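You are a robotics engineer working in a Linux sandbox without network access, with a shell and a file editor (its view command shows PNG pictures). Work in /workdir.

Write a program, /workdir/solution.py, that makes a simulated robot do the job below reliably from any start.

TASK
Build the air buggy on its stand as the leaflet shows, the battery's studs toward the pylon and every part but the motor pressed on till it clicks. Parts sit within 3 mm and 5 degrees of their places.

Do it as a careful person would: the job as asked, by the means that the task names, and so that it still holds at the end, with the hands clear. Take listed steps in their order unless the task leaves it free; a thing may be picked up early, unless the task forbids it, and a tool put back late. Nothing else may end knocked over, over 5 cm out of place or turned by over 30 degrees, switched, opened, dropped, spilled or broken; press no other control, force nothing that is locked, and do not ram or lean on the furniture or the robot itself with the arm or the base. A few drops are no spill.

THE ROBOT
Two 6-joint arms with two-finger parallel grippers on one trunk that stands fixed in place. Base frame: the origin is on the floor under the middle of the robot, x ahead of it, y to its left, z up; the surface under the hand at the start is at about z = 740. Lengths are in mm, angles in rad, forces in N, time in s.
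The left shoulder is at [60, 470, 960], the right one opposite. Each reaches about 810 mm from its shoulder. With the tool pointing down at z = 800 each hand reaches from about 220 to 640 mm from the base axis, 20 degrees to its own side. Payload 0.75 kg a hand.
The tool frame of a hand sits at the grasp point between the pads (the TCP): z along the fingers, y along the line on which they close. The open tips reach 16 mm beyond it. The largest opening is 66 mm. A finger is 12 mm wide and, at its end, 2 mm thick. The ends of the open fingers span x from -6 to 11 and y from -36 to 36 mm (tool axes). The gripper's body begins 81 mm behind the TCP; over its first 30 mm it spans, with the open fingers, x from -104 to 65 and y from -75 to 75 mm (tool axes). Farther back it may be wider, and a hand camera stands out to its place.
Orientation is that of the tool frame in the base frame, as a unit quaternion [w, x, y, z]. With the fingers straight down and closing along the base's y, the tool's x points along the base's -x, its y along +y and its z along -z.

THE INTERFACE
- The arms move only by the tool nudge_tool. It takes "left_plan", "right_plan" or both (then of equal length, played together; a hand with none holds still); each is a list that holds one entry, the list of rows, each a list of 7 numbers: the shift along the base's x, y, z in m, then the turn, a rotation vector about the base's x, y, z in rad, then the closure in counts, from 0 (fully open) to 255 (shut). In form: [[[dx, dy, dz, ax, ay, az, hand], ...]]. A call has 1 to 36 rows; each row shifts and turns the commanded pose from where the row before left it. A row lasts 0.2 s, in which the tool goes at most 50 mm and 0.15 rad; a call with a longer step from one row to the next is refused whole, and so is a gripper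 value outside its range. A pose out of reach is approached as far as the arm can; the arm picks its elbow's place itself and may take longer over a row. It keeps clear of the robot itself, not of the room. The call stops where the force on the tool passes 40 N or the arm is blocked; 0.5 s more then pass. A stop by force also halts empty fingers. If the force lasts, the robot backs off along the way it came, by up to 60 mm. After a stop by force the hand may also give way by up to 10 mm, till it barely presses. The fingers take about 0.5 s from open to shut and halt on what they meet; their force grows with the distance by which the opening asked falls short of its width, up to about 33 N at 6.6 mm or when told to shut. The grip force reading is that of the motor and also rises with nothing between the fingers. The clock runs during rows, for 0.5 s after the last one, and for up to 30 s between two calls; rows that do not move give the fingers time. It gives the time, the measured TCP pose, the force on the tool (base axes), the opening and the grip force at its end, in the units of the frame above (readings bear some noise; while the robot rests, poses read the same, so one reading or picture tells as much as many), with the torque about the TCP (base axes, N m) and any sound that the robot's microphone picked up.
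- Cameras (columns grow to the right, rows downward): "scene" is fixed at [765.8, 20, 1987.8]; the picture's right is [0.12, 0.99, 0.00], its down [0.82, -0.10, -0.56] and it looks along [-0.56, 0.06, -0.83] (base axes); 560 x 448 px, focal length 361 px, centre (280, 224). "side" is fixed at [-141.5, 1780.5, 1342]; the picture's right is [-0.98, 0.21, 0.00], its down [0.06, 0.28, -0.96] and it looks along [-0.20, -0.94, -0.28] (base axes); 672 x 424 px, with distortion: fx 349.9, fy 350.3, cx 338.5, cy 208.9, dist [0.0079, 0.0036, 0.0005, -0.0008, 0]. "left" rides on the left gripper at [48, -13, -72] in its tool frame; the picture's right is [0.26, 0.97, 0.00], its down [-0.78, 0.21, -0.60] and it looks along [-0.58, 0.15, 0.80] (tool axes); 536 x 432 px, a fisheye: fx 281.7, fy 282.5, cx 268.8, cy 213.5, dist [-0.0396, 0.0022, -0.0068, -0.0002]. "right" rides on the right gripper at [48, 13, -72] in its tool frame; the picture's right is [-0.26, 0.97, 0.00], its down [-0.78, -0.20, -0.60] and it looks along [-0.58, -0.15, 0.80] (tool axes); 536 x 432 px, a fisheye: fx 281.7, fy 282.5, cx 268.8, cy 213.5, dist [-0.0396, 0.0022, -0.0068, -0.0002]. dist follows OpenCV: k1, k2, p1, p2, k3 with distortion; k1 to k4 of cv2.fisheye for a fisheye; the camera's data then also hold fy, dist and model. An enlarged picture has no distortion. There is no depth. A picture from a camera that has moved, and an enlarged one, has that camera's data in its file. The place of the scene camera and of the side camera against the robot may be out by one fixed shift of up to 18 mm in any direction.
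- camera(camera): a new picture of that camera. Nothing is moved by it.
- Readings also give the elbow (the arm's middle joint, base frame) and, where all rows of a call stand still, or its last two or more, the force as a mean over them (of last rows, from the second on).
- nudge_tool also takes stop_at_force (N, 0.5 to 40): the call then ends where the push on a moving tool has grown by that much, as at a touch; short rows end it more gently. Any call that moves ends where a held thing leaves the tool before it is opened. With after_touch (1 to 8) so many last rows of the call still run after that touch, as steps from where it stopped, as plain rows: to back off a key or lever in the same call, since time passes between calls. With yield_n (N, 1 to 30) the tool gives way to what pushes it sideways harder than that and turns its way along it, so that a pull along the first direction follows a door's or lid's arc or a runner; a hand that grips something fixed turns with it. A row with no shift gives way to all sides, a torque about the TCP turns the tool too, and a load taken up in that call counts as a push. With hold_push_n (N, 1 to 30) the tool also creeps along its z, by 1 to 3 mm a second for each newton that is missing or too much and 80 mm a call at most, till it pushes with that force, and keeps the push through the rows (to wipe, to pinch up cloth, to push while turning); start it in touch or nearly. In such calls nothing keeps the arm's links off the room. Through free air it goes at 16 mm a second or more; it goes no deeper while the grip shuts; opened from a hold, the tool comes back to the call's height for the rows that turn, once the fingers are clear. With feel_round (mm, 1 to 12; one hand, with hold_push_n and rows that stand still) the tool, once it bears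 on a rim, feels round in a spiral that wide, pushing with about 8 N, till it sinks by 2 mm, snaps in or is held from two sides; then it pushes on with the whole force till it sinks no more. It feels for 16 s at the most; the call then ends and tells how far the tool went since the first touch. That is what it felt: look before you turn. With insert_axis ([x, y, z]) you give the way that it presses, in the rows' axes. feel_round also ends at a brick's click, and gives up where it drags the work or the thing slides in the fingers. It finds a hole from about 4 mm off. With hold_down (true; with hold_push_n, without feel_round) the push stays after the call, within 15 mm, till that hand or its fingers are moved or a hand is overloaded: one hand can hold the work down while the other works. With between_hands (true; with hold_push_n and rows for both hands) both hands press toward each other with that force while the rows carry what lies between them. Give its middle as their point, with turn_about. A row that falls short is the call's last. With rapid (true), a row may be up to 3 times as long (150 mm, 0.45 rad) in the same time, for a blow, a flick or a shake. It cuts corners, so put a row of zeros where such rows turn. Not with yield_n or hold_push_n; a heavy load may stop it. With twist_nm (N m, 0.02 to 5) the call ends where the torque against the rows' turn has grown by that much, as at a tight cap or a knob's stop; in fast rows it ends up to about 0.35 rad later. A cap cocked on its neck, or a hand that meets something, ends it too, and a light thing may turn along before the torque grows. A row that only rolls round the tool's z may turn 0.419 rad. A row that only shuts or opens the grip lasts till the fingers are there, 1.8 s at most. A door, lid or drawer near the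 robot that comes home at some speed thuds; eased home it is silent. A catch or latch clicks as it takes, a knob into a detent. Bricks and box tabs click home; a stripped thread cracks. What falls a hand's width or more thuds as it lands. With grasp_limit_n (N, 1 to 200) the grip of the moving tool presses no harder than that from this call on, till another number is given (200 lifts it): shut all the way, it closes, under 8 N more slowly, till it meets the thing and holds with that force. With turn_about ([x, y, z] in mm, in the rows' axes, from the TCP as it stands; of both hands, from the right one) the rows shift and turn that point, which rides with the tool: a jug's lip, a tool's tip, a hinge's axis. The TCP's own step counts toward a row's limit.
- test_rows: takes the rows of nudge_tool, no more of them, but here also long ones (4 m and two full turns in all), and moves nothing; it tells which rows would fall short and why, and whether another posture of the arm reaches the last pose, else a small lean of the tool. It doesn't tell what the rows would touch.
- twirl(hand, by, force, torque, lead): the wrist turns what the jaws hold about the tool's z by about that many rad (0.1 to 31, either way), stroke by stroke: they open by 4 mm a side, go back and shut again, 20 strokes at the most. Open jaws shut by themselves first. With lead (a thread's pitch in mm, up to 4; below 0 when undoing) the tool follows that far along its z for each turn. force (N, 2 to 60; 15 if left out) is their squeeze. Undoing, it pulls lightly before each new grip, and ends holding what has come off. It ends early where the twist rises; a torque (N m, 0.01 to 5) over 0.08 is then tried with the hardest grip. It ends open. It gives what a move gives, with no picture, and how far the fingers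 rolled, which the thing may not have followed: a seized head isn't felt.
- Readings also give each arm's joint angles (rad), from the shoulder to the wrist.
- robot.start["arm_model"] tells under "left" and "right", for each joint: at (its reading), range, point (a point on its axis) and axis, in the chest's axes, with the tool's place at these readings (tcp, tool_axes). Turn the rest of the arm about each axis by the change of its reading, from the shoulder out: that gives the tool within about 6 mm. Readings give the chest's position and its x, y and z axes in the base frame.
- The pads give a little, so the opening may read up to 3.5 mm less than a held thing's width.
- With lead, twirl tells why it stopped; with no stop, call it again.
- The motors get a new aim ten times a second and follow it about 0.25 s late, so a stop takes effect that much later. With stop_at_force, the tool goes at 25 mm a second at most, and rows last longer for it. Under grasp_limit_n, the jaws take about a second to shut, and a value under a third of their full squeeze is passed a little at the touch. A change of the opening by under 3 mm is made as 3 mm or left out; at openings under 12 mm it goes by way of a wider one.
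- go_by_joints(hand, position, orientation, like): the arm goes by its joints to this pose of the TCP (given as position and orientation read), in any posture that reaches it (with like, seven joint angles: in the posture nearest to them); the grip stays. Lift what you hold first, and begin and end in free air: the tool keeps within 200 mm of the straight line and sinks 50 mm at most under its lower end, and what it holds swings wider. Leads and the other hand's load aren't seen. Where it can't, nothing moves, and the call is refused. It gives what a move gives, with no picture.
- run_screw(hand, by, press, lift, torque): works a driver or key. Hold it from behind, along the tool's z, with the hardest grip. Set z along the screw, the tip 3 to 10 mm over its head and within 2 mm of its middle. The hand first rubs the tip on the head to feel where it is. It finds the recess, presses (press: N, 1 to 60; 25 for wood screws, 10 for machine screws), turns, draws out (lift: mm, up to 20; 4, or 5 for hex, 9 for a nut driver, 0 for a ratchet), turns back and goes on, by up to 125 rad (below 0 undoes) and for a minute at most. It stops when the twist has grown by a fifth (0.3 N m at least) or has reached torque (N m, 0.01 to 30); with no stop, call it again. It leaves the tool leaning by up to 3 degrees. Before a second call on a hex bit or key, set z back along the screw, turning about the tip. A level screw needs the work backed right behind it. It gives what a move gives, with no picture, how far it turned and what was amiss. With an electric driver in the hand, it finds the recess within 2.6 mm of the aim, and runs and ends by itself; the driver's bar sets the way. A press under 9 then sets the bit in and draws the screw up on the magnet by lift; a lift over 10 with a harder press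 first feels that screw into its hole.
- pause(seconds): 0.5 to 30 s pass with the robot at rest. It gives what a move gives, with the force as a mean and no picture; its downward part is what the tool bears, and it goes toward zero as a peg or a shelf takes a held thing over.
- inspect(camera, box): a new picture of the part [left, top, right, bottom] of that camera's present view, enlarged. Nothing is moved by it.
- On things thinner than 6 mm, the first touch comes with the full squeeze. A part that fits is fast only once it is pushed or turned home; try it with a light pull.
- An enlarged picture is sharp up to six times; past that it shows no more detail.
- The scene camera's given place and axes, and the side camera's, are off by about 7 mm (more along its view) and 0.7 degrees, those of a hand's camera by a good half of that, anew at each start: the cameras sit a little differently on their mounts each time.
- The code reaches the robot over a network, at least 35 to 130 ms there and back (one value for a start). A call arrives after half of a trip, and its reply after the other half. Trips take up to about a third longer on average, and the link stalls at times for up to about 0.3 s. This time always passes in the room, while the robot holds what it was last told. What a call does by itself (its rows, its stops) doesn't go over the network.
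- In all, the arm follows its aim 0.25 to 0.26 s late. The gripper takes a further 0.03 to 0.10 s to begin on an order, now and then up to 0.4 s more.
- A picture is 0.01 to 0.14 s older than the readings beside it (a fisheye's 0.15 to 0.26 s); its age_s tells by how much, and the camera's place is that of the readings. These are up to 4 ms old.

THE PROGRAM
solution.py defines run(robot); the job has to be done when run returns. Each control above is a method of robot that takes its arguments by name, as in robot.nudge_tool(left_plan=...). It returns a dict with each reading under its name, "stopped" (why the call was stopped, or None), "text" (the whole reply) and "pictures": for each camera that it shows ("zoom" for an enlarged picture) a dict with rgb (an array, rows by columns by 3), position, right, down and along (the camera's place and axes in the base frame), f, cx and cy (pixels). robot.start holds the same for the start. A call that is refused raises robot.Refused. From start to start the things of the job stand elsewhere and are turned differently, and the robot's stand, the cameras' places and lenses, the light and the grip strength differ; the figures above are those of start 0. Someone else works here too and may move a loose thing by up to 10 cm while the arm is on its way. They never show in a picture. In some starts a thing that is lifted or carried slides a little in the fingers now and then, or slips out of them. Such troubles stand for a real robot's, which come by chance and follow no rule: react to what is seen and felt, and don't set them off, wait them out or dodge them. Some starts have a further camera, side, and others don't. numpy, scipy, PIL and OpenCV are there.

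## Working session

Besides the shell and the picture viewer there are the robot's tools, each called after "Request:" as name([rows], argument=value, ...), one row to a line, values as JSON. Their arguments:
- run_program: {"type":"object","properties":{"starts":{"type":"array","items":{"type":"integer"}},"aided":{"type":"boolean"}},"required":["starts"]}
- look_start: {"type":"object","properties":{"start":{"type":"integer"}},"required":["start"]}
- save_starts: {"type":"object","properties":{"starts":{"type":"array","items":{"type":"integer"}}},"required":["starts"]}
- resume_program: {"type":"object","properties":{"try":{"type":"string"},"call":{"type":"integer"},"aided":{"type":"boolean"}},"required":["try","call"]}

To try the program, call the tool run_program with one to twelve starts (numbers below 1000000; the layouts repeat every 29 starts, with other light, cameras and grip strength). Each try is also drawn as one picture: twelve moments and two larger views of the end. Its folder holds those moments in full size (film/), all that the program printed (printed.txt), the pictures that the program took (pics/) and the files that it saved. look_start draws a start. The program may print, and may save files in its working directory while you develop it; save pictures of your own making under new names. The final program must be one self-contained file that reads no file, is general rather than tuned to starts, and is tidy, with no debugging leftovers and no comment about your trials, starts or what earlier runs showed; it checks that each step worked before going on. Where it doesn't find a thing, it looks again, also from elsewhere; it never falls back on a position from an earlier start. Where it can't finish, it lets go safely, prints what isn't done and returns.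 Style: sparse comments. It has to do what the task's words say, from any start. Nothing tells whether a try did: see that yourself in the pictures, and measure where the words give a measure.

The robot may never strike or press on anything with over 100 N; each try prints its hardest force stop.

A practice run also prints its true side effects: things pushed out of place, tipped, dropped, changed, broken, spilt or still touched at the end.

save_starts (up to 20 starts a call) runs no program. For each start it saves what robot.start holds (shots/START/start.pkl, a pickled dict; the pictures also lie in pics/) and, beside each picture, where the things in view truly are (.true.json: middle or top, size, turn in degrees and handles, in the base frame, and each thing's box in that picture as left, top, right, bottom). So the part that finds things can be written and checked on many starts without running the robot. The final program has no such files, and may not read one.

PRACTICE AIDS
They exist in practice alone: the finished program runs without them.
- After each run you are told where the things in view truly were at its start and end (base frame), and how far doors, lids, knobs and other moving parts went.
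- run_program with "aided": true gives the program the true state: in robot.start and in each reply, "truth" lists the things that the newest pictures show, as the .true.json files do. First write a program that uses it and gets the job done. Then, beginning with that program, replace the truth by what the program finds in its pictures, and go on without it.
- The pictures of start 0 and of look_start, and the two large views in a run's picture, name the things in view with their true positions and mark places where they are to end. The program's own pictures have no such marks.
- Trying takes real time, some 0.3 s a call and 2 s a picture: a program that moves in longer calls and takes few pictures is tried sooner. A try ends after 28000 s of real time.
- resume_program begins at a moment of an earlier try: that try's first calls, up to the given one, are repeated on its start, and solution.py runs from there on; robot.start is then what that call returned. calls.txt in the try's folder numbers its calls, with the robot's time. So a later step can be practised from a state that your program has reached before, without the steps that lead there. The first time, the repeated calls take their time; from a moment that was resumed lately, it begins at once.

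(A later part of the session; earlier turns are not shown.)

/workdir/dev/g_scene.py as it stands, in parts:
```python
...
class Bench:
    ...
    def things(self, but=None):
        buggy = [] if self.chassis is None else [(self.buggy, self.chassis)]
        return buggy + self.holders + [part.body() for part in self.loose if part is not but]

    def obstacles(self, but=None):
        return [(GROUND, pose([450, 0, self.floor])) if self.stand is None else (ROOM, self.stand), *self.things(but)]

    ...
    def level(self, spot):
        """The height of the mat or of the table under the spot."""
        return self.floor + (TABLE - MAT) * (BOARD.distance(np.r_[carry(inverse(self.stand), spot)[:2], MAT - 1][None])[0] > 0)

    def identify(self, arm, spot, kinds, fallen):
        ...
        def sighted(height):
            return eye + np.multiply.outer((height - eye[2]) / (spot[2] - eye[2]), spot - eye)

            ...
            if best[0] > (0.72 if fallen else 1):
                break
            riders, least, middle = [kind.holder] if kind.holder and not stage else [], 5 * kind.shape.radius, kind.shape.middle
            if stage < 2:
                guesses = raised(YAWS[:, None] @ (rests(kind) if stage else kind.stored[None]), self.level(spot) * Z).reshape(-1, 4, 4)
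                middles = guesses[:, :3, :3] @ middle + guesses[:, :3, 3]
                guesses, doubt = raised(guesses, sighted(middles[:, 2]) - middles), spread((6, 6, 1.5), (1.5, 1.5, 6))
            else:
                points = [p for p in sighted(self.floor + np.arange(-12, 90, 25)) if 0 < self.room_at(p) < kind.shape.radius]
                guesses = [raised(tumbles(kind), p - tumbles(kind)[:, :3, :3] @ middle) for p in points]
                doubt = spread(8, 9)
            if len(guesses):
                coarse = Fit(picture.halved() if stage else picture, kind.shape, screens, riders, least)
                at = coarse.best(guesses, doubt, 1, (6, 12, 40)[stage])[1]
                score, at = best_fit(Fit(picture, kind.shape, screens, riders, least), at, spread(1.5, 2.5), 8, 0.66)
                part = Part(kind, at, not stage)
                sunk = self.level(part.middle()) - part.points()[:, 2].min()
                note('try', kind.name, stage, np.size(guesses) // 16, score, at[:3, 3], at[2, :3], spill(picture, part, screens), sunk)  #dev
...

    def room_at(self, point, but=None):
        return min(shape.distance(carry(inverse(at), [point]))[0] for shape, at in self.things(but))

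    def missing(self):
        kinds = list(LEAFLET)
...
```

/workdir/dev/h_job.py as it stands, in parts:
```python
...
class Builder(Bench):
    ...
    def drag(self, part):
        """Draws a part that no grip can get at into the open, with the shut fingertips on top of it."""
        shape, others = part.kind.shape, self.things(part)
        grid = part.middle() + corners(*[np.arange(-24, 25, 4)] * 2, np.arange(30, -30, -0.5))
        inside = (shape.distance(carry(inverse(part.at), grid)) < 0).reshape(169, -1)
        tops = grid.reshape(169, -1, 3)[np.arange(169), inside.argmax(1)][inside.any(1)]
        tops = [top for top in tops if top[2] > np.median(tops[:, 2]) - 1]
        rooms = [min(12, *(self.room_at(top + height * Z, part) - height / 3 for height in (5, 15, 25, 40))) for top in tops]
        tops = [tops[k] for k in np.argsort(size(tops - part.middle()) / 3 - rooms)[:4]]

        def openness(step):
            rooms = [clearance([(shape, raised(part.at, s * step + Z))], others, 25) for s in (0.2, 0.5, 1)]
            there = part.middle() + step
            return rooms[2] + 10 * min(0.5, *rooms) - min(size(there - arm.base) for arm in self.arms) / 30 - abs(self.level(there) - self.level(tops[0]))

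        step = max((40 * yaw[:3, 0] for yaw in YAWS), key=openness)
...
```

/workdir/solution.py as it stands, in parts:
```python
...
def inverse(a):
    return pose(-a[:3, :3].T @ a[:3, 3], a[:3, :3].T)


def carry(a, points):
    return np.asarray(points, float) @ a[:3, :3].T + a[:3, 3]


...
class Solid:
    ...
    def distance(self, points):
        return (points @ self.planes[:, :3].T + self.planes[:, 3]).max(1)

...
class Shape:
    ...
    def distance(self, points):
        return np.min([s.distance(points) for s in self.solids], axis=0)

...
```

View /workdir/pics/a.png

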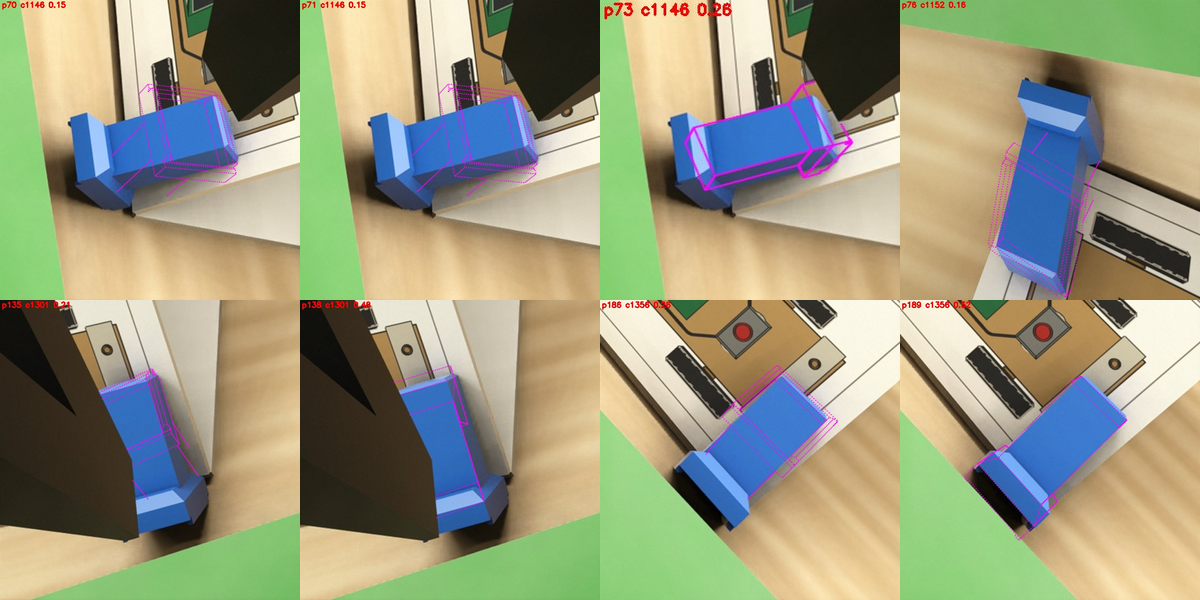

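```bash
cd /workdir; cat dev/c_models.py; cat dev/f_plan.py
```

```text
# ---------------------------------------------------------------- the kit

MAT, TABLE = -32, -57


def chassis():
    solids = [block(28, (-98, 85), (-4.6, 0)), *frame(16, 26.8, 2.5, 0, 8, 1.2), *frame(13.2, 10.2, 2.8, 0, 12, 1.2, 62),
              block(37.5, 31, (MAT, -4.6), True), block(23, 50, (MAT, -4.6), True)]
    for s in (-1, 1):
        solids += [lathe([(2.5, 0), (2.5, 9.2), (1.7, 10)], (s * 16, -89)), lathe([(6.8, 0), (6.8, 11)], (s * 7, -54)),
                   block((s * 29, s * 37), 25, (-4.6, 1), True)]
        for y in (-58, 58):
            solids += [lathe([(2, s * 30), (2, s * 39.4), (1.4, s * 40)], (y, -10), 0, 16),
                       lathe([(4, s * 28), (4, s * 30)], (y, -10), 0, 16),
                       block((s * 24, s * 28), (y - 7, y + 7), (-15, -4.6), True)]
    return Shape(solids, [(ring(3.37, 11, (s * 7, -54)), Z) for s in (-1, 1)])


def wheel():
    tyre = lathe([(19.2, -6.5), (21, -5), (21, 5), (19.2, 6.5)], axis=0, sides=48, dull=True)
    rings = ((15, -1), (15, 1), (5, -1), (3.3, -1), (4.5, 1))
    return Shape([tyre], [(ring(r, s * 6.5, axis=0), s * X) for r, s in rings])


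def battery():
    body = Solid(corners(13.25, (-24, 21), (0, 16)) + corners(12.05, (-22.8, 19.8), [17.2]))
    return Shape([body] + [lathe([(3.2, 21), (3.2, 24)], (x, 8.2), 1) for x in (-6.3, 6.3)])


def cab():
    roof = Solid(corners(17, (-16, 27), [21]) + corners(15, (-4, 25), [36]))
    lines = [(ring(4.2, 47, (0, 11)), Z),
             ([(-14, -14.7, 22.9), (14, -14.7, 22.9), (13, -5.9, 33.9), (-13, -5.9, 33.9)], unit(np.array([0, -5, 4])))]
    lines += [([(s * 16.75, -9, 24), (s * 16.75, 21, 24), (s * 15.45, 20, 34), (s * 15.45, -2, 34)], s * X) for s in (-1, 1)]
    return Shape([block(18.65, 29.5, (0, 21)), roof, lathe([(7, 36), (7, 47)], (0, 11))], lines)


def switch():
    return Shape([bevelled(13, 8, 0, 12.7, 1), lathe([(5, 12.7), (5, 15.7), (4, 16.7)])]
                 + [lathe([(1.4, -10), (2, -9.4), (2, 0)], (x, 0), sides=16) for x in (-7, 7)])


def bumper():
    return Shape([block(30, 7, (0, 13.5))], [(ring(2.85, z, (x, 0)), normal) for x in (-16, 16) for z, normal in ((13.5, Z), (0, -Z))])


def pylon():
    head = Solid(corners(10, 7, [40]) + corners(12.9, 15.5, (44, 47)))
    return Shape([block(10, 7, (0, 40)), head, *walls(0, 12.9, 2.6, 12.9, 47, 53, 1.2), *walls(1, 15.5, 2.6, 12.9, 47, 51, 1)])


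def motor():
    def section(y, bevel):
        angles = np.linspace(-1, 1, 9) * np.arcsin((7.5 - bevel) / (10 - bevel))
        return [(s * (10 - bevel) * np.cos(a), y, (10 - bevel) * np.sin(a)) for a in angles for s in (-1, 1)]

    can = Solid(section(-12.6, 0.9) + section(-11.7, 0) + section(11.7, 0) + section(12.6, 0.9))
    return Shape([can, lathe([(3, 12.6), (3, 14)], axis=1, sides=16), lathe([(1, 14), (1, 22)], axis=1, sides=12)],
                 [([(-6, -7.6, s * 7.5), (6, -7.6, s * 7.5)], s * Z) for s in (-1, 1)])


def clamp():
    return Shape([bevelled(15.5, 8, 13.2, 17.2, 1.2)] + [block((s * 15.5, s * 13), 8, (0, 13.2)) for s in (-1, 1)])


def beacon():
    dome = [(6.2 * np.cos(a), 16.7 + 7.1 * np.sin(a)) for a in np.linspace(0, 1.156, 6)]
    return Shape([lathe([(7, 0), (7, 10.8)]), lathe([(6.2, 10.8), *dome]), lathe([(1.4, -10), (2, -9.4), (2, 0)], sides=16)])


def propeller():
    stations = np.array([(5.8, 3, 1.4), (8.7, 4.95, 2.5), (12.6, 7.3, 2.95), (16.5, 9, 2.85), (20.4, 9.45, 2.9), (23.8, 8.3, 2.9),
                         (26.5, 6.2, 2.85), (28.45, 3.55, 1.8)])
    solids = [lathe([(6, 2.5), (6, 15), (5, 16)], axis=1), lathe([(3.3, 0), (3.3, 2.5)], axis=1, sides=16)]
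    lines = [(ring(2.4, 0, axis=1), -Y)]
    for k in range(3):
        lead, trail = (carry(spin(Y * k * 120 * DEG), stations[:, [1, 2, 0]] * [s, s, 1] + 7.5 * Y) for s in (1, -1))
        lines += [(np.vstack([lead, trail[::-1]]), Y), (np.vstack([lead, trail[::-1]]) - 1.5 * Y, -Y)]
        inner = [0.9 * a + 0.1 * b for a, b in ((lead, trail), (trail, lead))]
        solids += [Solid([edge[j] - t * Y for edge in inner for j in (i, i + 1) for t in (0.3, 1.2)], True) for i in range(len(lead) - 1)]
    return Shape(solids, lines)


def turns(axis, count):
    return np.array([spin(axis * 2 * np.pi * k / count) for k in range(count)])


class Kind:
    """A kind of part.

    It goes on along `way` and is guided over the last `travel` mm, while the other hand bears down on the work
    with the force `steady`. `twins` are the turns that leave it looking the same. `sites` are the (middle, axis,
    width, cost) of its grips, which keep out of `sweep`; `spares` serve only to turn it over. It is laid out in the pose `stored` above the mat, maybe
    in a holder.
    """

    def __init__(self, name, shape, colour, seats, travel, sites, way=-Z, twins=turns(Z, 1), stored=pose(), holder=None,
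                 steady=0, sweep=(), spares=()):
        self.name, self.shape, self.colour, self.seats, self.travel, self.sites = name, shape, colour, seats, travel, sites
        self.way, self.twins, self.stored, self.holder, self.steady = way, twins, stored, holder and Shape(holder), steady
        self.bulk, self.spares = Shape([*shape.solids, *sweep]) if sweep else shape, spares


def tube(radius, height, x=0):
    return lathe([(radius, -height), (radius, -0.2)], (x, 0), sides=16, plain=True)


CHASSIS = Kind('chassis', chassis(), 'wood', [], 0, [], stored=pose(-MAT * Z))
WHEEL = Kind('wheel', wheel(), 'red', [pose((s * 36.7, y, -10), turn(Z * np.pi * (s < 0))) for s in (1, -1) for y in (-58, 58)], 10,
             [((x, 0, z), Y, 42, c) for x, z, c in ((0, 1, 0), (2, 1, .2), (2, 3, .4), (3.5, 3, .9), (2, 6, 1.5), (4, 4.5, 1.5),
                                                    (5.5, 4.5, 2.2), (4, 6, 2.5), (6, 2, 2.5), (6, 6, 4), (-3, 0, 1))],
             way=-X, twins=turns(X, 24), stored=pose(21 * Z), holder=[block(10, 12, (-21, -13), True), block(7, 17, (-21, -17.5), True)], steady=20)
BATTERY = Kind('battery', battery(), 'purple', [pose()], 8,
               [((0, -1.5, z), X, 26.5, c) for z, c in ((8.6, 0), (13, .2), (15, .6), (16.5, 1.5))]
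               + [((0, -1.5, 8.6), Z, 17.2, 1)],
               spares=[((x, 0, 8.2), Y, 48, 2) for x in (-6.3, 6.3)] + [((0, y, z), X, 26.5, 1) for y in (-12, 10) for z in (5, 11)])
CAB = Kind('cab', cab(), 'teal', [pose()], 8,
           [((0, y, z), X, 37.3, c) for y, z, c in ((0, 12, 0), (0, 16, .3), (-12, 14, 1), (12, 14, 1))]
           + [((0, 0, 14), Y, 59, 3)], spares=[((0, y, 6), X, 37.3, 1) for y in (-20, 20)])
SWITCH = Kind('switch', switch(), 'red', [pose((0, -54, 11))], 10,
              [((0, 0, z), axis, w, c) for axis, w in ((X, 26), (Y, 16)) for z, c in ((6, 0), (8.5, .3), (10.5, 1))],
              twins=turns(Z, 2), stored=pose(11.3 * Z), holder=[tube(7, 11.3, x) for x in (-7, 7)], spares=[((0, 3.5, 4), X, 26, 1)])
BUMPER = Kind('bumper', bumper(), 'white', [pose((0, -89, 0))], 10,
              [((0, 0, z), Y, 14, c) for z, c in ((6.75, 0), (9, .3), (11, 1))] + [((0, 0, 6.75), Z, 13.5, 1), ((0, 0, 8), X, 60, 4)],
              twins=turns(Z, 2), steady=22, spares=[((0, 3, z), X, 60, 4) for z in (3.5, 10)] + [((0, 0, 3), Y, 14, 1)])
PYLON = Kind('pylon', pylon(), 'blue', [pose((0, 62, 0))], 12,
             [((0, 0, 47), X, 25.8, 0), ((0, 0, 46.5), Y, 31, 0), ((0, 0, 28), X, 20, 0), ((0, 0, 24), Y, 14, 0)],
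             twins=turns(Z, 2), holder=[block(15.7, 12.7, (0, 12), True)])
MOTOR = Kind('motor', motor(), 'red', [pose((0, 62, 54.5))], 6,
             [((0, 0, z), X, 20, c) for z, c in ((0, 0), (2.5, .2), (4, .6), (5.5, 2))] + [((0, 0, 0), Z, 15, 2)],
             twins=turns(Y, 2), stored=pose(15.3 * Z), holder=[block(10, 12, (-15.3, -7.6), True)],
             spares=[((7, 0, z), Y, 25.2, 2) for z in (-3, 3)] + [((0, y, 2), X, 20, 1) for y in (-7, 7)])
CLAMP = Kind('clamp', clamp(), 'yellow', [pose((0, 62, 48.8))], 4.2,
             [((0, 0, z), X, 31, c) for z, c in ((12, 0), (8.6, .5))] + [((x, 0, 11), Y, 16, 3) for x in (-11, 11)],
             twins=turns(Z, 2))
BEACON = Kind('beacon', beacon(), 'red', [pose((0, 11, 47))], 10,
              [((0, 0, z), X, 14, c) for z, c in ((6, 0), (8, .3), (10, 1))],
              twins=turns(Z, 24), stored=pose(11.3 * Z), holder=[tube(8.3, 11.3)])
PROPELLER = Kind('propeller', propeller(), 'orange', [pose((0, 76, 54.5), turn(Y * 90 * DEG))], 8,
                 [((0, y, 0), turn(Y * a * DEG) @ X, 12, c) for a in range(0, 60, 15) for y, c in ((13.3, 0), (14, .2), (14.7, .6), (15.7, 1.6))],
                 way=-Y, twins=turns(Y, 3), stored=pose(12 * Z, turn(X * 90 * DEG)),
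                 holder=[lathe([(4, -12), (4, -0.2)], axis=1, sides=16, plain=True)], steady=22,
                 sweep=[lathe([(28.5, 4), (28.5, 10)], axis=1, plain=True)], spares=[((0, 6.8, 20), unit(np.array([9.45, 2.9, 0])), 19.8, 3)])
LEAFLET = [WHEEL] * 4 + [BATTERY, CAB, SWITCH, BUMPER, PYLON, MOTOR, CLAMP, PROPELLER, BEACON]
BOARD = block((-150, 140), 300, (TABLE, MAT), True)
ROOM = Shape([BOARD, block(600, 700, (TABLE - 50, TABLE), True), Solid(corners((160, 400), 250, [TABLE]) + corners((280, 400), 250, [190]), True)])

PAD, TIP = np.array([3.5, 0, 13]), np.array([3.5, 0, 16])


@functools.cache
def hand(opening, body=True):
    """The gripper in its tool frame, with a margin round its body; only the fingers' ends have edges to look for."""
    solids = [block(35, 82, (-130, -74), True), block((-111, 72), 35, (-145, -74), True),
              block((30, 76), 38, (-110, -68), True), block(40, 55, (-230, -125), True)] if body else []
    for s in (-1, 1):
        tip, knee, root = (np.array(corners(xs, (s * (opening / 2 + a), s * (opening / 2 + b)), [z])) for xs, a, b, z in
                           (((-1.4, 8.4), -0.15, 2, 16), ((-13.9, 15.8), 3.4, 17.8, -20), ((-30, 28), 8, 31, -70)))
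        solids += [Solid(np.vstack([tip, knee])), Solid(np.vstack([knee, root]), True)]
    return Shape(solids)


# ---------------------------------------------------------------- choosing poses and ways

ATTITUDES = np.array([spin(lean * DEG * (turn(Z * way * DEG) @ X)) @ spin(Z * roll * DEG) @ spin(Y * np.pi)
                      for lean in (0, 15, 30, 40, 48, 55, 62) for way in range(0, 360, 20 if lean else 360) for roll in range(0, 360, 20)])
YAWS = turns(Z, 24)
PLATFORM = 215, 875


def strain(arm, tools):
    """How awkward the tool poses are for the arm; infinite where it cannot work."""
    q = arm.joints(tools)
    cost = (((1.05 - q[..., 2]).clip(0) / 0.25) ** 2 + ((0.8 - q[..., 4]).clip(0) / 0.3) ** 2 + 0.3 * q[..., 3] ** 2
            + 0.03 * q[..., 5] ** 2 + 2 * (1 + tools[..., 2, 2]) ** 2)
    fine = ((q > LOWEST + 0.15) & (q < HIGHEST - 0.15)).all(-1) & (q[..., 4] > 0.3) & (np.abs(q[..., 3]) < 2.4)
    return np.where(fine, cost, np.inf)


def effort(arm, tools, floor):
    """The strain of working at the tool poses, with room to lift the hand, its body clear of floor and platform."""
    body = np.vstack([s.points for s in hand(50).solids[:4]])
    cost = np.full(tools.shape[:-2], np.inf)
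    down = tools[..., 2, 2] < 0.1
    cost[down] = strain(arm, tools[down])
    fine = np.isfinite(cost)
    x, z = (tools[fine][:, i, :3] @ body.T + tools[fine][:, i, 3:] for i in (0, 2))
    free = (z > np.where(x < PLATFORM[0], PLATFORM[1], floor + 1)).all(1)
    cost[fine] = np.where(free, np.maximum(cost[fine], strain(arm, raised(tools[fine], 28 * Z))), np.inf)
    return cost


@functools.cache
def grips(kind, every):
    """Tool poses in the part's frame that hold it, with their widths and costs: the usual ones, or every one."""
    found = []
    for site in [*kind.sites, *(kind.spares if every else ())]:
        middle, axis, width, cost = site
        first = unit(np.cross(axis, kind.way if abs(kind.way @ axis) < 0.5 else Y))
        body = kind.bulk if any(site is s for s in kind.sites) else kind.shape
        for angle, y in itertools.product(range(0, 360, 10), (axis, -axis)):
            z = turn(axis * angle * DEG) @ first
            grip = pose(middle, np.c_[np.cross(y, z), y, z]) @ pose(-PAD)
            fingers = [(hand(min(width + extra, OPEN)), grip) for extra in (1.5, 8)]
            if (every or min(middle[2] - kind.shape.middle[2], z[2]) < 0.3) and clearance(fingers, [(body, pose())], 1) > 0.1:
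                found.append((grip, width, cost))
    return [np.array(column) for column in zip(*found)]


def grounded(kind, rotations):
    """The poses in which the part, turned so, touches the floor with its middle above the origin."""
    return np.array([pose(-np.r_[r[:2] @ kind.shape.middle, (kind.shape.points @ r[2]).min()], r) for r in rotations])


def uprightness(kind, at):
    return (kind.twins[:, :3, :3] @ at[2, :3] @ kind.stored[2, :3]).max()


@functools.cache
def rests(kind):
    """The poses above the mat in which the part can lie, most stable first, without their twins."""
    solids = kind.shape.solids
    hull = ConvexHull(kind.shape.points - np.average([s.middle for s in solids], 0, [s.volume for s in solids]))
    found = []
    for k in np.argsort(-hull.equations[:, 3]):
        down, corner = hull.equations[k, :3], hull.points[hull.simplices[k]]
        if (np.linalg.solve(corner.T, down) > -1e-3).all() and all((kind.twins[:, :3, :3] @ down @ d).max() < 0.96 for d in found):
            found.append(down)
    return grounded(kind, [Rotation.align_vectors([-Z], [down])[0].as_matrix() for down in found])


def smooth(a, b, pace):
    """Joint angles from a to b, starting and ending gently."""
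    length = max(size((b - a)[:3] * [550, 550, 350]) / pace, np.abs(b - a)[3:].sum() / 0.11)
    share = np.linspace(0, 1, int(1.3 * length) + 3)[1:, None]
    return a + (b - a) * (share - 0.6 * np.sin(2 * np.pi * share) / (2 * np.pi))


def balls(arm, tools, width):
    """Centres and radii of balls that cover the hand and the forearm at the tool poses."""
    fingers = [(x, s * (width / 2 + y), z, r) for s in (-1, 1) for x, y, z, r in ((3, 3, 6, 10), (1, 10, -17, 18), (0, 18, -52, 31))]
    body = [(0, y, -103, 36) for y in (-52, -26, 0, 26, 52)] + [(-76, 0, -110, 42), (-42, 0, -110, 40), (46, 0, -94, 36), (0, 0, -150, 48)]
    fixed = np.array(fingers + body)
    centres = tools[..., None, :3, 3] + fixed[:, :3] @ np.swapaxes(tools[..., :3, :3], -1, -2)
    waist, lift = np.moveaxis(joints_for(arm.base, tools)[..., :2], -1, 0)
    out, up = UPPER[0] * np.cos(lift) + UPPER[2] * np.sin(lift), UPPER[2] * np.cos(lift) - UPPER[0] * np.sin(lift)
    elbow, wrist = arm.base + np.stack([out * np.cos(waist), out * np.sin(waist), up], -1), tools[..., :3, 3] - HAND * tools[..., :3, 2]
    return np.concatenate([centres, np.linspace(wrist, elbow, 6, axis=-2)], -2), np.r_[fixed[:, 3], [46] * 6]


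def apart(first, second):
    return (size(first[0][..., None, :] - second[0]) - first[1][:, None] - second[1]).min((-1, -2))


class Blocked(Trouble):
    pass


def detour(arm, start, end, clear, floor):
    """Joint postures that lead from start to end, found by growing random clear ways from both; or None."""
    random, trees = np.random.default_rng(0), ([[start]], [[end]])
    for k in range(400):
        mine, theirs = trees[k % 2], trees[1 - k % 2]
        path = mine[random.integers(len(mine))]
        q = path[-1] + random.uniform(0.3, 1.5) * random.normal([0, -0.06, 0, 0, 0, 0], [0.1, 0.08, 0.1, 0.15, 0.15, 0.3])
        if np.isfinite(effort(arm, arm.pose_at(q)[None], floor)[0]) and clear(path[-1], q):
            mine.append([*path, q])
            nearest = min(theirs, key=lambda p: size(p[-1] - q))
            if clear(q, nearest[-1]):
                return [*path, q, *nearest[::-1]][::1 - 2 * (k % 2)]
    return None


def route(arm, goal, load, obstacles, other, floor):
    """The lowest clear way through the joints to the goal. The load is a list of (shape, pose in the tool frame)."""
    def bodies(q):
        tool = arm.pose_at(q)
        return [(shape, tool @ at) for shape, at in [(arm.fingers(), pose()), *load]]

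    def room(q):
        return min(clearance(bodies(q), obstacles, 20), apart(balls(arm, arm.pose_at(q), arm.width), other))

    def lowest(q):
        return min(carry(at, shape.points)[:, 2].min() for shape, at in bodies(q))

    def lifted(q, height):
        for _ in range(3):
            q = q - np.eye(6)[1] * max(0, height - lowest(q)) / size(arm.pose_at(q)[:2, 3] - arm.base[:2])
        return q

    def clear(a, b):
        return size(a - b) < 1e-4 or all(room(q) >= min(14, *(m + 200 * size(q - e) for m, e in zip(margins, (start, end))))
                                         for q in smooth(a, b, 12))

    start, end = arm.q, arm.joints(goal)
    if np.isnan(end).any() or room(end) < -12:
        raise Blocked(f'the {arm.name} arm cannot get there')
    margins = [min(0.8 * r, r) - 1 for r in (room(start), room(end))]
    for swing, rise in itertools.product((0, 0.12, 0.25), (0, 15, 30, 45, 60, 80, 110, 150)):
        height, aside = min(lowest(start), lowest(end)) + rise, np.eye(6)[0] * swing * -SIDE[arm.name]
        posts = [start, *(lifted(q, height) for q in (start, start + aside, end + aside, end)), end]
        if all(clear(a, b) for a, b in zip(posts[1:], posts[2:-1])) and clear(*posts[:2]) and clear(*posts[-2:]):
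            break
    else:
        posts = detour(arm, start, end, clear, floor)
        note('detour', arm.name, posts and len(posts), margins)  #dev
    if not posts:
        raise Blocked(f'the {arm.name} arm finds no free way')
    return np.vstack([smooth(a, b, 30) for a, b in zip(posts, posts[1:]) if size(a - b) > 1e-4] + [[end]])


def retreat(tool, way=0):
    return unit(Z - tool[:3, 2] - way)


def crowding(tool, opening, obstacles, least, way=0):
    room = min(clearance([(hand(min(opening, OPEN)), raised(tool, back * retreat(tool, way)))], obstacles, 5 + back / 5) - back / 5
               for back in (0, 12))
    return np.inf if room < least else ((5 - room) / 2.5) ** 2


class Bearing:
    """The poses in which an arm can bear down with its shut fingers on one of the spots, and their costs."""

    def __init__(self, arm, spots, costs, floor, obstacles):
        tips = (TIP + corners(4.9, 2, [0])) @ np.swapaxes(ATTITUDES[:, :3, :3], 1, 2)
        reach = np.c_[tips[..., :2].mean(1), tips[..., 2].min(1)]
        tools = np.concatenate([raised(ATTITUDES, spot - reach) for spot in spots])
        cost = 0.4 * effort(arm, tools, floor) + np.repeat(costs, len(ATTITUDES))
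        order = np.argsort(cost)[:np.isfinite(cost).sum()]
        self.arm, self.tools, self.cost, self.obstacles, self.extra = arm, tools[order], cost[order], obstacles, {}
        self.centres, self.radii = balls(arm, self.tools, 0)

    def crowded(self, k):
        if k not in self.extra:
            self.extra[k] = crowding(raised(self.tools[k], 5 * Z), 0, self.obstacles, 3.6)
        return self.extra[k]

    def beside(self, other):
        """The cost and the tool pose of the best of them that keeps clear of the other arm's balls."""
        best = np.inf, None
        for first in range(0, len(self.cost), 150):
            if self.cost[first] > best[0] - 0.3 or len(self.extra) > 900:
                break
            room = apart((self.centres[first:first + 150], self.radii), other)
            cost = self.cost[first:first + 150] + np.where(room < 6, np.inf, ((36 - room).clip(0) / 16) ** 2)
            for k in np.argsort(cost):
                if cost[k] < best[0] and cost[k] + self.crowded(first + k) < best[0]:
                    best = cost[k] + self.crowded(first + k), self.tools[first + k]
        return best


def first_move(arms, kind, choice, starts, stops, seats, tolls, floor, hindrance, held):
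    """The cheapest chain of grips that takes a part from one of the starts, by way of stops, to one of the seats.

    choice are the grips; tolls are the seats' own costs; hindrance(arm, tool, width, start, seat) is the cost of what
    lies round a hand; held is the (arm, grip, width, cost of seating with it) that has the part already, if any.
    Returns the chain's cost and its first move: the start, the arm, the tool's pose and opening there, the part's
    next pose, and whether that is a seat.
    """
    frames, widths, costs = choice
    if held:
        frames, widths, costs = np.r_[frames, [held[1]]], np.r_[widths, held[2]], np.r_[costs, 0]
    places = np.array([*starts, *stops, *seats])
    tools = places[:, None, None] @ (kind.twins @ frames[:, None])
    table, checked = np.array([effort(arm, tools, floor) for arm in arms]), set()
    if held:
        table[:, len(places) - len(seats):, -1] += held[3]
        table[:, 0] = np.inf
        table[arms.index(held[0]), 0, -1, 0] = 0
        checked.add((arms.index(held[0]), 0, len(frames) - 1, 0))
    least = table.min(3)
    toll = np.r_[[np.inf] * len(starts), [6] * len(stops), tolls]
    seated = np.arange(len(places)) >= len(places) - len(seats)
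    while True:
        value = np.where(seated, 0, np.inf)
        for _ in range(4 if len(stops) else 1):
            onward = least + (value + toll)[:, None]
            total = least + (costs + onward.min(1))[:, None]
            value = np.where(seated, 0, total.min((0, 2)))
        start = here = value[:len(starts)].argmin()
        if not np.isfinite(value[start]):
            return np.inf, None
        moves, known = [], len(checked)
        while not seated[here] and len(moves) < 4:
            a, g = np.unravel_index(total[:, here].argmin(), total[:, here].shape)
            there = onward[a, :, g].argmin()
            ends = [(a, p, g, table[a, p, g].argmin()) for p in (here, there)]
            moves.append((start, arms[a], tools[ends[0][1:]], widths[g], places[there] @ kind.twins[ends[1][3]], seated[there]))
            for end in set(ends) - checked:
                p = end[1]
                checked.add(end)
                table[end] += hindrance(arms[a], tools[end[1:]], widths[g], p if p < len(starts) else start, places[p] if seated[p] else None)
                least[a, p, g] = table[a, p, g].min()
            here = there
        if len(checked) == known:
            note('chain', [(m[1].name, np.round(np.arccos(-m[2][2, 2]) / DEG), m[3], m[4][:3, 3].round()) for m in moves], known)  #dev
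            return value[start], moves[0]
```

```bash
cd /workdir; cat dev/e_arm.py; cat dev/build.py; cat dev/z_debug.py; cat dev/x_drop.txt
```

```text
# ---------------------------------------------------------------- moving an arm

STIFFNESS = np.array([55, 290, 265, 150, 175, 20]) * 1000.
PLAY = np.array([2, 14, 5, 2.5, 3, 3]) / 1000
OPEN, LEAD = 66, 66


class Stopped(Trouble):
    pass


class Arm:
    """One arm: its calibration, and moves that allow for the sag and the friction of its joints."""

    def __init__(self, robot, name):
        self.robot, self.name, self.partner, self.lost = robot, name, None, True
        self.shoulder = np.array([60, -470 * SIDE[name], 960.])
        self.flips = np.array([SIDE[name], 1, 1, SIDE[name], 1, SIDE[name]])
        self.offsets, self.base = np.zeros(6), self.shoulder.copy()
        self.sag, self.side, self.closure, self.clicks = np.array([0, -0.02, 0, 0, 0, 0]), np.zeros(6), 0, 0
        self.read(robot.start)
        self.lens = robot.start['pictures'].get(name) or robot.camera(camera=name)['pictures'][name]
        axes = Rotation.from_matrix(np.array([self.lens[k] for k in ('right', 'down', 'along')]).T).as_matrix()
        self.mount = inverse(chain(self.shoulder, self.q)[0]) @ pose(self.lens['position'], axes)
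        self.home = pose([230, -400 * SIDE[name], 1010], np.diag([-1, 1, -1]))

    def read(self, reply):
        q = np.delete(reply[self.name + '_joint angles'], 2) * self.flips
        slope = jacobian(self.shoulder, q)[:3]
        miss = reply[self.name + '_position'] - chain(self.shoulder, q)[0][:3, 3]
        self.q = q + slope.T @ np.linalg.solve(slope @ slope.T + 1e4 * np.eye(3), miss)
        self.width = reply[self.name + '_grip_width']
        self.force = np.array(reply.get(self.name + '_mean force', reply[self.name + '_force']))

    def call(self, control, **arguments):
        """Calls the robot. A stop or a row that falls short leaves it unsure where the commands stand."""
        try:
            reply = getattr(self.robot, control)(**arguments)
        except self.robot.Refused as refusal:
            self.aim, self.lost = self.q + self.sag, True
            raise Stopped(f'a move of the {self.name} arm was refused: {refusal}') from None
        for arm in (self, self.partner):
            arm.read(reply)
        self.clicks += any(word in reply['text'].partition('heard:')[2] for word in ('snap', 'click'))
        trace(self, reply)  #dev
        if reply['stopped']:
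            for arm in (self, self.partner):
                arm.aim, arm.lost = arm.q, True
            raise Stopped(f'the {self.name} arm was stopped: {reply["stopped"]}')
        if 'out of reach' in reply['text']:
            self.aim, self.lost = self.q + self.sag, True
            raise Stopped(f'the {self.name} arm fell short')

    def pose_at(self, q):
        return chain(self.base, q + self.offsets)[0]

    def joints(self, tools):
        return joints_for(self.base, tools) - self.offsets

    @property
    def tool(self):
        return self.pose_at(self.q)

    @property
    def camera(self):
        return self.tool @ self.mount

    def jump(self, tool):
        """Goes through free air to a commanded pose, which also tells where the command stands."""
        self.aim = self.joints(tool) + self.sag
        aim = chain(self.shoulder, self.aim)[0]
        self.call('go_by_joints', hand=self.name, position=aim[:3, 3].tolist(), like=np.insert(self.aim * self.flips, 2, 0).tolist(),
                  orientation=np.roll(Rotation.from_matrix(aim[:3, :3]).as_quat(), 1).tolist())
        self.side, self.lost = np.zeros(6), False

    def send(self, aims):
        rows, last = [], chain(self.shoulder, self.aim)[0]
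        for aim in aims:
            step = gap(last, chain(self.shoulder, aim)[0])
            for q in np.linspace(self.aim, aim, int(max(size(step[:3]) / 40, size(step[3:]) / 0.125)) + 2)[1:]:
                tool = chain(self.shoulder, q)[0]
                rows.append([*(gap(last, tool) * [.001, .001, .001, 1, 1, 1]).round(9).tolist(), self.closure])
                last = tool
            self.aim = aim
        for k in range(0, len(rows), 36):
            self.call('nudge_tool', **{self.name + '_plan': [rows[k:k + 36]]})

    def follow(self, path):
        aims, last = [], self.q
        for q in path:
            self.side = np.clip(self.side + (q - last) / 0.002, -1, 1)
            aims.append(q + self.sag + PLAY * self.side)
            last = q
        self.send(aims + aims[-1:])
        self.sag += 0.4 * np.clip(self.aim - self.q - self.sag - PLAY * self.side, -0.02, 0.02)

    def slide(self, goal, pace=8):
        """A straight move that slows toward its end."""
        start = self.tool
        step = gap(start, goal)
        share = np.linspace(0, 1, int(1.5 * max(size(step[:3]), 200 * size(step[3:])) / pace) + 3)[1:]
        path = self.joints([shifted(start, step * s) for s in 1 - (1 - share) ** 1.5])
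        if np.isnan(path).any():
            raise Trouble(f'the {self.name} arm cannot reach that far')
        self.follow(path)

    def miss(self, goal, point):
        tool = self.tool
        return np.r_[carry(goal, point) - carry(tool, point), gap(tool, goal)[3:]]

    def correct(self, goal, point, way, slack):
        """One small step toward the goal. The point of the tool frame counts most, and less along the way."""
        weight = np.kron(np.diag([1., 20]), np.eye(3))
        weight[:3, :3] -= (1 - slack) * np.outer(way, way)
        slope = weight @ jacobian(self.base, self.q + self.offsets, point)
        miss, lag = weight @ self.miss(goal, point), self.aim - self.q - self.sag
        effort = np.array([10., 10, 10, 5, 5, 1])
        step = np.linalg.solve(slope.T @ slope + np.diag(effort ** 2), slope.T @ miss)
        if step[1] * lag[1] < 0.3 * PLAY[1] * abs(step[1]) and abs(step[1]) < 0.004:
            effort[1] = 2000
            step = np.linalg.solve(slope.T @ slope + np.diag(effort ** 2), slope.T @ miss)
        moving, sign = np.abs(step) * size(slope.T) > 0.15, np.sign(step)
        lag = np.where(moving, sign * np.clip(sign * lag, 0.6 * PLAY, 2 * PLAY + 0.008), lag)
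        self.side = np.where(moving, sign, self.side)
        self.send([self.q + 0.85 * step + self.sag + lag] * 2)

    def settle(self, goal, point=PAD, way=Z, across=0.35, along=0.8, tries=10):
        for _ in range(tries + 1):
            miss = self.miss(goal, point)
            ahead = miss[:3] @ way
            if size(miss[:3] - ahead * way) < across and abs(ahead) < along and size(miss[3:]) < 1.2 * DEG:
                return True
            self.correct(goal, point, way, 1 if abs(ahead) > along else 0.3)
        return False

    def lower(self, goal):
        """Sinks toward the goal in small steps, till it is there or something is in the way."""
        heights = [np.inf, np.inf, -self.miss(goal, PAD)[2]]
        while 1 < heights[-1] < heights[-3] - 1:
            self.correct(raised(goal, max(heights[-1] - 4, 0) * Z), PAD, Z, 1)
            heights.append(-self.miss(goal, PAD)[2])

    def bear(self, force, point, goal):
        """Presses with the force at the point of the tool frame, keeps the goal's attitude and gives way sideways.

        The waist is so soft that a level push takes a long lead of the command. A little force across the
        push shortens that lead, and what exceeds LEAD is given only for a moment.
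        """
        slope = jacobian(self.base, self.q + self.offsets, point)
        give, across = slope[:3, 0] * size(slope[:3, 0]) / STIFFNESS[0], unit(np.cross(force, Z))
        if abs(give @ force) > LEAD:
            force = force - across * np.clip((give @ force - LEAD * np.sign(give @ force)) / (give @ across), -6.5, 6.5)
        back = np.linalg.pinv(slope, 1e-5)
        self.side = np.clip(back[:, :3] @ unit(force) / 0.001, -1, 1)
        upright = back[:, 3:] @ np.clip(gap(self.tool, goal)[3:], -DEG, DEG) * 0.7
        rest, lead = self.q + upright + self.sag + PLAY * self.side, slope[:3].T @ force / STIFFNESS
        share = next((s for s in np.arange(1, 0, -0.02) if size(gap(self.tool, self.pose_at(rest + s * lead))[:3]) < LEAD + 4), 0)
        held = rest + share * lead
        steps = int(size(slope[:3] @ (held - self.aim)) / 12) + 1
        self.send([*np.linspace(self.aim, held, steps + 1)[1:], *[rest + lead] * (2 if share < 1 else 0), held])

    def grip(self, width):
        closure = int(np.clip(round((OPEN - width) * 255 / OPEN), 0, 255))
        if closure != self.closure:
            self.closure = closure
            self.send([self.aim] * 3)

    def fingers(self, body=True):
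        return hand(round(2 * self.width) / 2, body)

    def photograph(self, points, margin):
        """An enlarged picture round the points, or None if they are out of view."""
        self.send([self.aim])
        seen = carry(inverse(self.camera), points)
        seen = seen[seen[:, 2] > 0.4 * size(seen)]
        if not len(seen):
            return None
        flat = seen[:, :2] / seen[:, 2:]
        half = max(np.ptp(flat, axis=0).max() / 2 + margin / seen[:, 2].mean(), 0.14)
        square = (flat.min(0) + flat.max(0)) / 2 + half * np.array([(-1, -1), (-1, 1), (1, -1), (1, 1)])
        lens = self.lens
        matrix = np.array([[lens['f'], 0, lens['cx']], [0, lens['fy'], lens['cy']], [0, 0, 1.]])
        u, v = np.sort(cv2.fisheye.distortPoints(square[None], matrix, np.array(lens['dist'], float))[0].T)
        left, top, right, bottom = np.clip([u[1], v[1], u[2], v[2]], 0, np.tile(lens['rgb'].shape[1::-1], 2)).round().astype(int).tolist()
        if min(right - left, bottom - top) < 24:
            return None
        return Picture(self.robot.inspect(camera=self.name, box=[left, top, right, bottom])['pictures']['zoom'], self.camera)
import glob,sys,os,re,base64
# build.py [final] [extra.py ...] [RUN:CALL to resume from a checkpoint]
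os.chdir(os.path.dirname(os.path.abspath(__file__)))
s=''.join(open(f).read() for f in sorted(glob.glob('[a-y]_*.py')))
if 'final' in sys.argv: s=''.join(l for l in s.splitlines(True) if not l.rstrip().endswith('#dev'))
else:
    s+=open('z_debug.py').read()
    for f in sys.argv[1:]:
        if ':' in f:
            r,c=f.split(':'); s+='\n_STATE = %r\n'%base64.b64encode(open(glob.glob(f'../runs/{r}*/ck{c}.pkl')[0],'rb').read())
        else: s+='\n'+open(f).read()
compile(s,'solution.py','exec'); open('../solution.py','w').write(s); print(len(s.splitlines()),'lines')


import sys as _sys, time as _time, pickle as _pickle
_T0 = _time.time(); _LOG = open('log.txt', 'w'); _N = [0, 0]; _TR = open('trace.pkl', 'wb')
np.set_printoptions(precision=2, suppress=True, linewidth=200)
def note(*a):
    print(f'[{_C[0]} p{_N[0]} {_time.time() - _T0:.0f}s]', *[f'{x:.2f}' if isinstance(x, float) else x for x in a], file=_LOG, flush=True)
def trace(arm, reply):
    _N[1] += 1
    if hasattr(arm, 'aim'): _pickle.dump((_C[0], arm.name, _sys._getframe(3).f_code.co_name, arm.aim, arm.q, arm.sag.copy(), arm.force, arm.width), _TR); _TR.flush()
    t = reply['text']
    if reply['stopped'] or any(w in t for w in ('sound', 'click', 'thud', 'short', 'slid', 'slip', 'hear')):
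        note('TEXT', ' | '.join(l for l in t.split('\n') if not l.startswith(('left_', 'right_', 'chest', 'time_s', 'truth', 'left joints', 'right joints')))[:400])
def shown(fit, at, score):
    im = cv2.resize(np.ascontiguousarray(fit.picture.rgb), None, fx=1.25, fy=1.25, interpolation=cv2.INTER_CUBIC)
    _, px, n, l = fit.trace(at, fit.samples(at))
    for p in px: cv2.circle(im, tuple(int(v) for v in ((p + .5) * 1.25 - .5) * 16), 10, (255, 0, 255), -1, cv2.LINE_AA, 4)
    im = np.ascontiguousarray(im[::-1, ::-1, ::-1]); cv2.putText(im, f'p{_N[0]} c{_C[0]} {score:.2f}', (4, 16), 0, .55, (0, 0, 255), 2)
    cv2.imwrite(f'f{_N[0]:03d}.jpg', im, [1, 85]); _N[0] += 1

_C = [0]
class Counted:
    def __init__(self, robot): self._r = robot
    def __getattr__(self, name):
        v = getattr(self._r, name)
        if name in ('start', 'Refused'): return v
        def call(**k):
            _C[0] += 1
            return v(**k)
        return call
_KINDS = {k.name: k for k in LEAFLET}
def _pack(v):
    if isinstance(v, Part): return ('P', {k: _pack(x) for k, x in v.__dict__.items()})
    if isinstance(v, Kind): return ('K', v.name)
    if isinstance(v, Shape): return ('H', next(k.name for k in LEAFLET if k.holder is v))
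    if isinstance(v, list): return ('L', [_pack(x) for x in v])
    if isinstance(v, tuple): return ('T', [_pack(x) for x in v])
    return ('V', v)
def _unpack(v):
    t, x = v
    if t == 'P':
        p = Part(None, None, True); p.__dict__.update({k: _unpack(y) for k, y in x.items()}); return p
    return _KINDS[x] if t == 'K' else _KINDS[x].holder if t == 'H' else [_unpack(y) for y in x] if t == 'L' else tuple(_unpack(y) for y in x) if t == 'T' else x
def checkpoint(b, name=''):
    state = dict(calls=_C[0], arms=[{k: (dict(v, rgb=np.zeros(v['rgb'].shape[:2] + (0,))) if k == 'lens' else v) for k, v in a.__dict__.items() if k not in ('robot', 'partner')} for a in b.arms],
                 held=[_pack(b.held[a]) for a in b.arms], rest={k: _pack(v) for k, v in b.__dict__.items() if k not in ('arms', 'held', 'buggy', 'robot')})
    _pickle.dump(state, open(f'ck{_C[0]}.pkl', 'wb')); note('CHECKPOINT', _C[0], name)
def restore(robot, cls):
    import base64
    state = _pickle.loads(base64.b64decode(_STATE))
    b = cls.__new__(cls); b.arms = [Arm.__new__(Arm) for _ in range(2)]
    for a, d in zip(b.arms, state['arms']): a.lost = False; a.__dict__.update(d); a.robot = robot; a.partner = b.arms[a is b.arms[0]]
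    b.held = {a: _unpack(h) for a, h in zip(b.arms, state['held'])}
    b.__dict__.update({k: _unpack(v) for k, v in state['rest'].items()})
    for k, v in dict(lost_at=None, in_doubt=False, shunned=[], decoys=[]).items(): b.__dict__.setdefault(k, v)
    b.buggy = joined([(CHASSIS.shape, pose())] + [p.body() for p in b.mounted]); _C[0] = state['calls']
    return b
_STATE = None
_run, _Builder = run, Builder
def run(robot):
    global Builder
    if _STATE: Builder = lambda r: restore(r, _Builder)
    _run(Counted(robot))
_rng = np.random.default_rng(); _PENDING = {k: 1 for k in LEAFLET}; _PENDING[WHEEL] = 2
_mount, _fit = Builder.mount, Builder.fit
def _dmount(self, arm, place):
    kind = self.held[arm].kind
    if _PENDING[kind]:
        _PENDING[kind] -= 1
        self.park(arm.partner); other = arm.partner
        if arm.lost: arm.jump(arm.tool)
        goal = raised(self.aim(arm, inverse(self.chassis) @ place, kind.travel + 18), _rng.uniform(6, 30) * Z)
        path = route(arm, goal, self.load(arm), self.obstacles(), balls(other, other.tool, other.width), self.floor)
        arm.follow(path[:max(1, int(len(path) * _rng.uniform(0.15, 1.1)))])
        note('DROP', kind.name, carry(inverse(self.chassis) @ arm.tool, self.held[arm].middle()))
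        arm.grip(arm.width + 10); arm.send([arm.aim] * 4); arm.grip(0); self.see_held(arm)
    _mount(self, arm, place)
Builder.mount = _Builder.mount = _dmount
```

```bash
cd /workdir; ./ed <<'E'
sub('g_scene.py',("""                points = [p for p in sighted(self.floor + np.arange(-12, 90, 25)) if 0 < self.room_at(p) < kind.shape.radius]
""","""                props = self.things() if self.level(spot) == self.floor else self.obstacles()
                points = [p for p in sighted(self.floor + np.arange(-12, 90, 25)) if 0 < room_at(p, props) < kind.shape.radius]
"""),("""    def room_at(self, point, but=None):
        return min(shape.distance(carry(inverse(at), [point]))[0] for shape, at in self.things(but))

""",""),("""@functools.cache
def tumbles""","""def room_at(point, bodies):
    return min(shape.distance(carry(inverse(at), [point]))[0] for shape, at in bodies)


@functools.cache
def tumbles"""))
sub('h_job.py',("self.room_at(top + height * Z, part)","room_at(top + height * Z, others)"))
E
grep -n "room_at" dev/*.py | cut -c1-160; tail -3 solution.py
```

```text
1931 lines
dev/g_scene.py:59:def room_at(point, bodies):
dev/g_scene.py:286:                points = [p for p in sighted(self.floor + np.arange(-12, 90, 25)) if 0 < room_at(p, props) < kind.shape.radius]
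dev/h_job.py:220:        rooms = [min(12, *(room_at(top + height * Z, others) - height / 3 for height in (5, 15, 25, 40))) for top in tops]
    global Builder
    if _STATE: Builder = lambda r: restore(r, _Builder)
    _run(Counted(robot))
```

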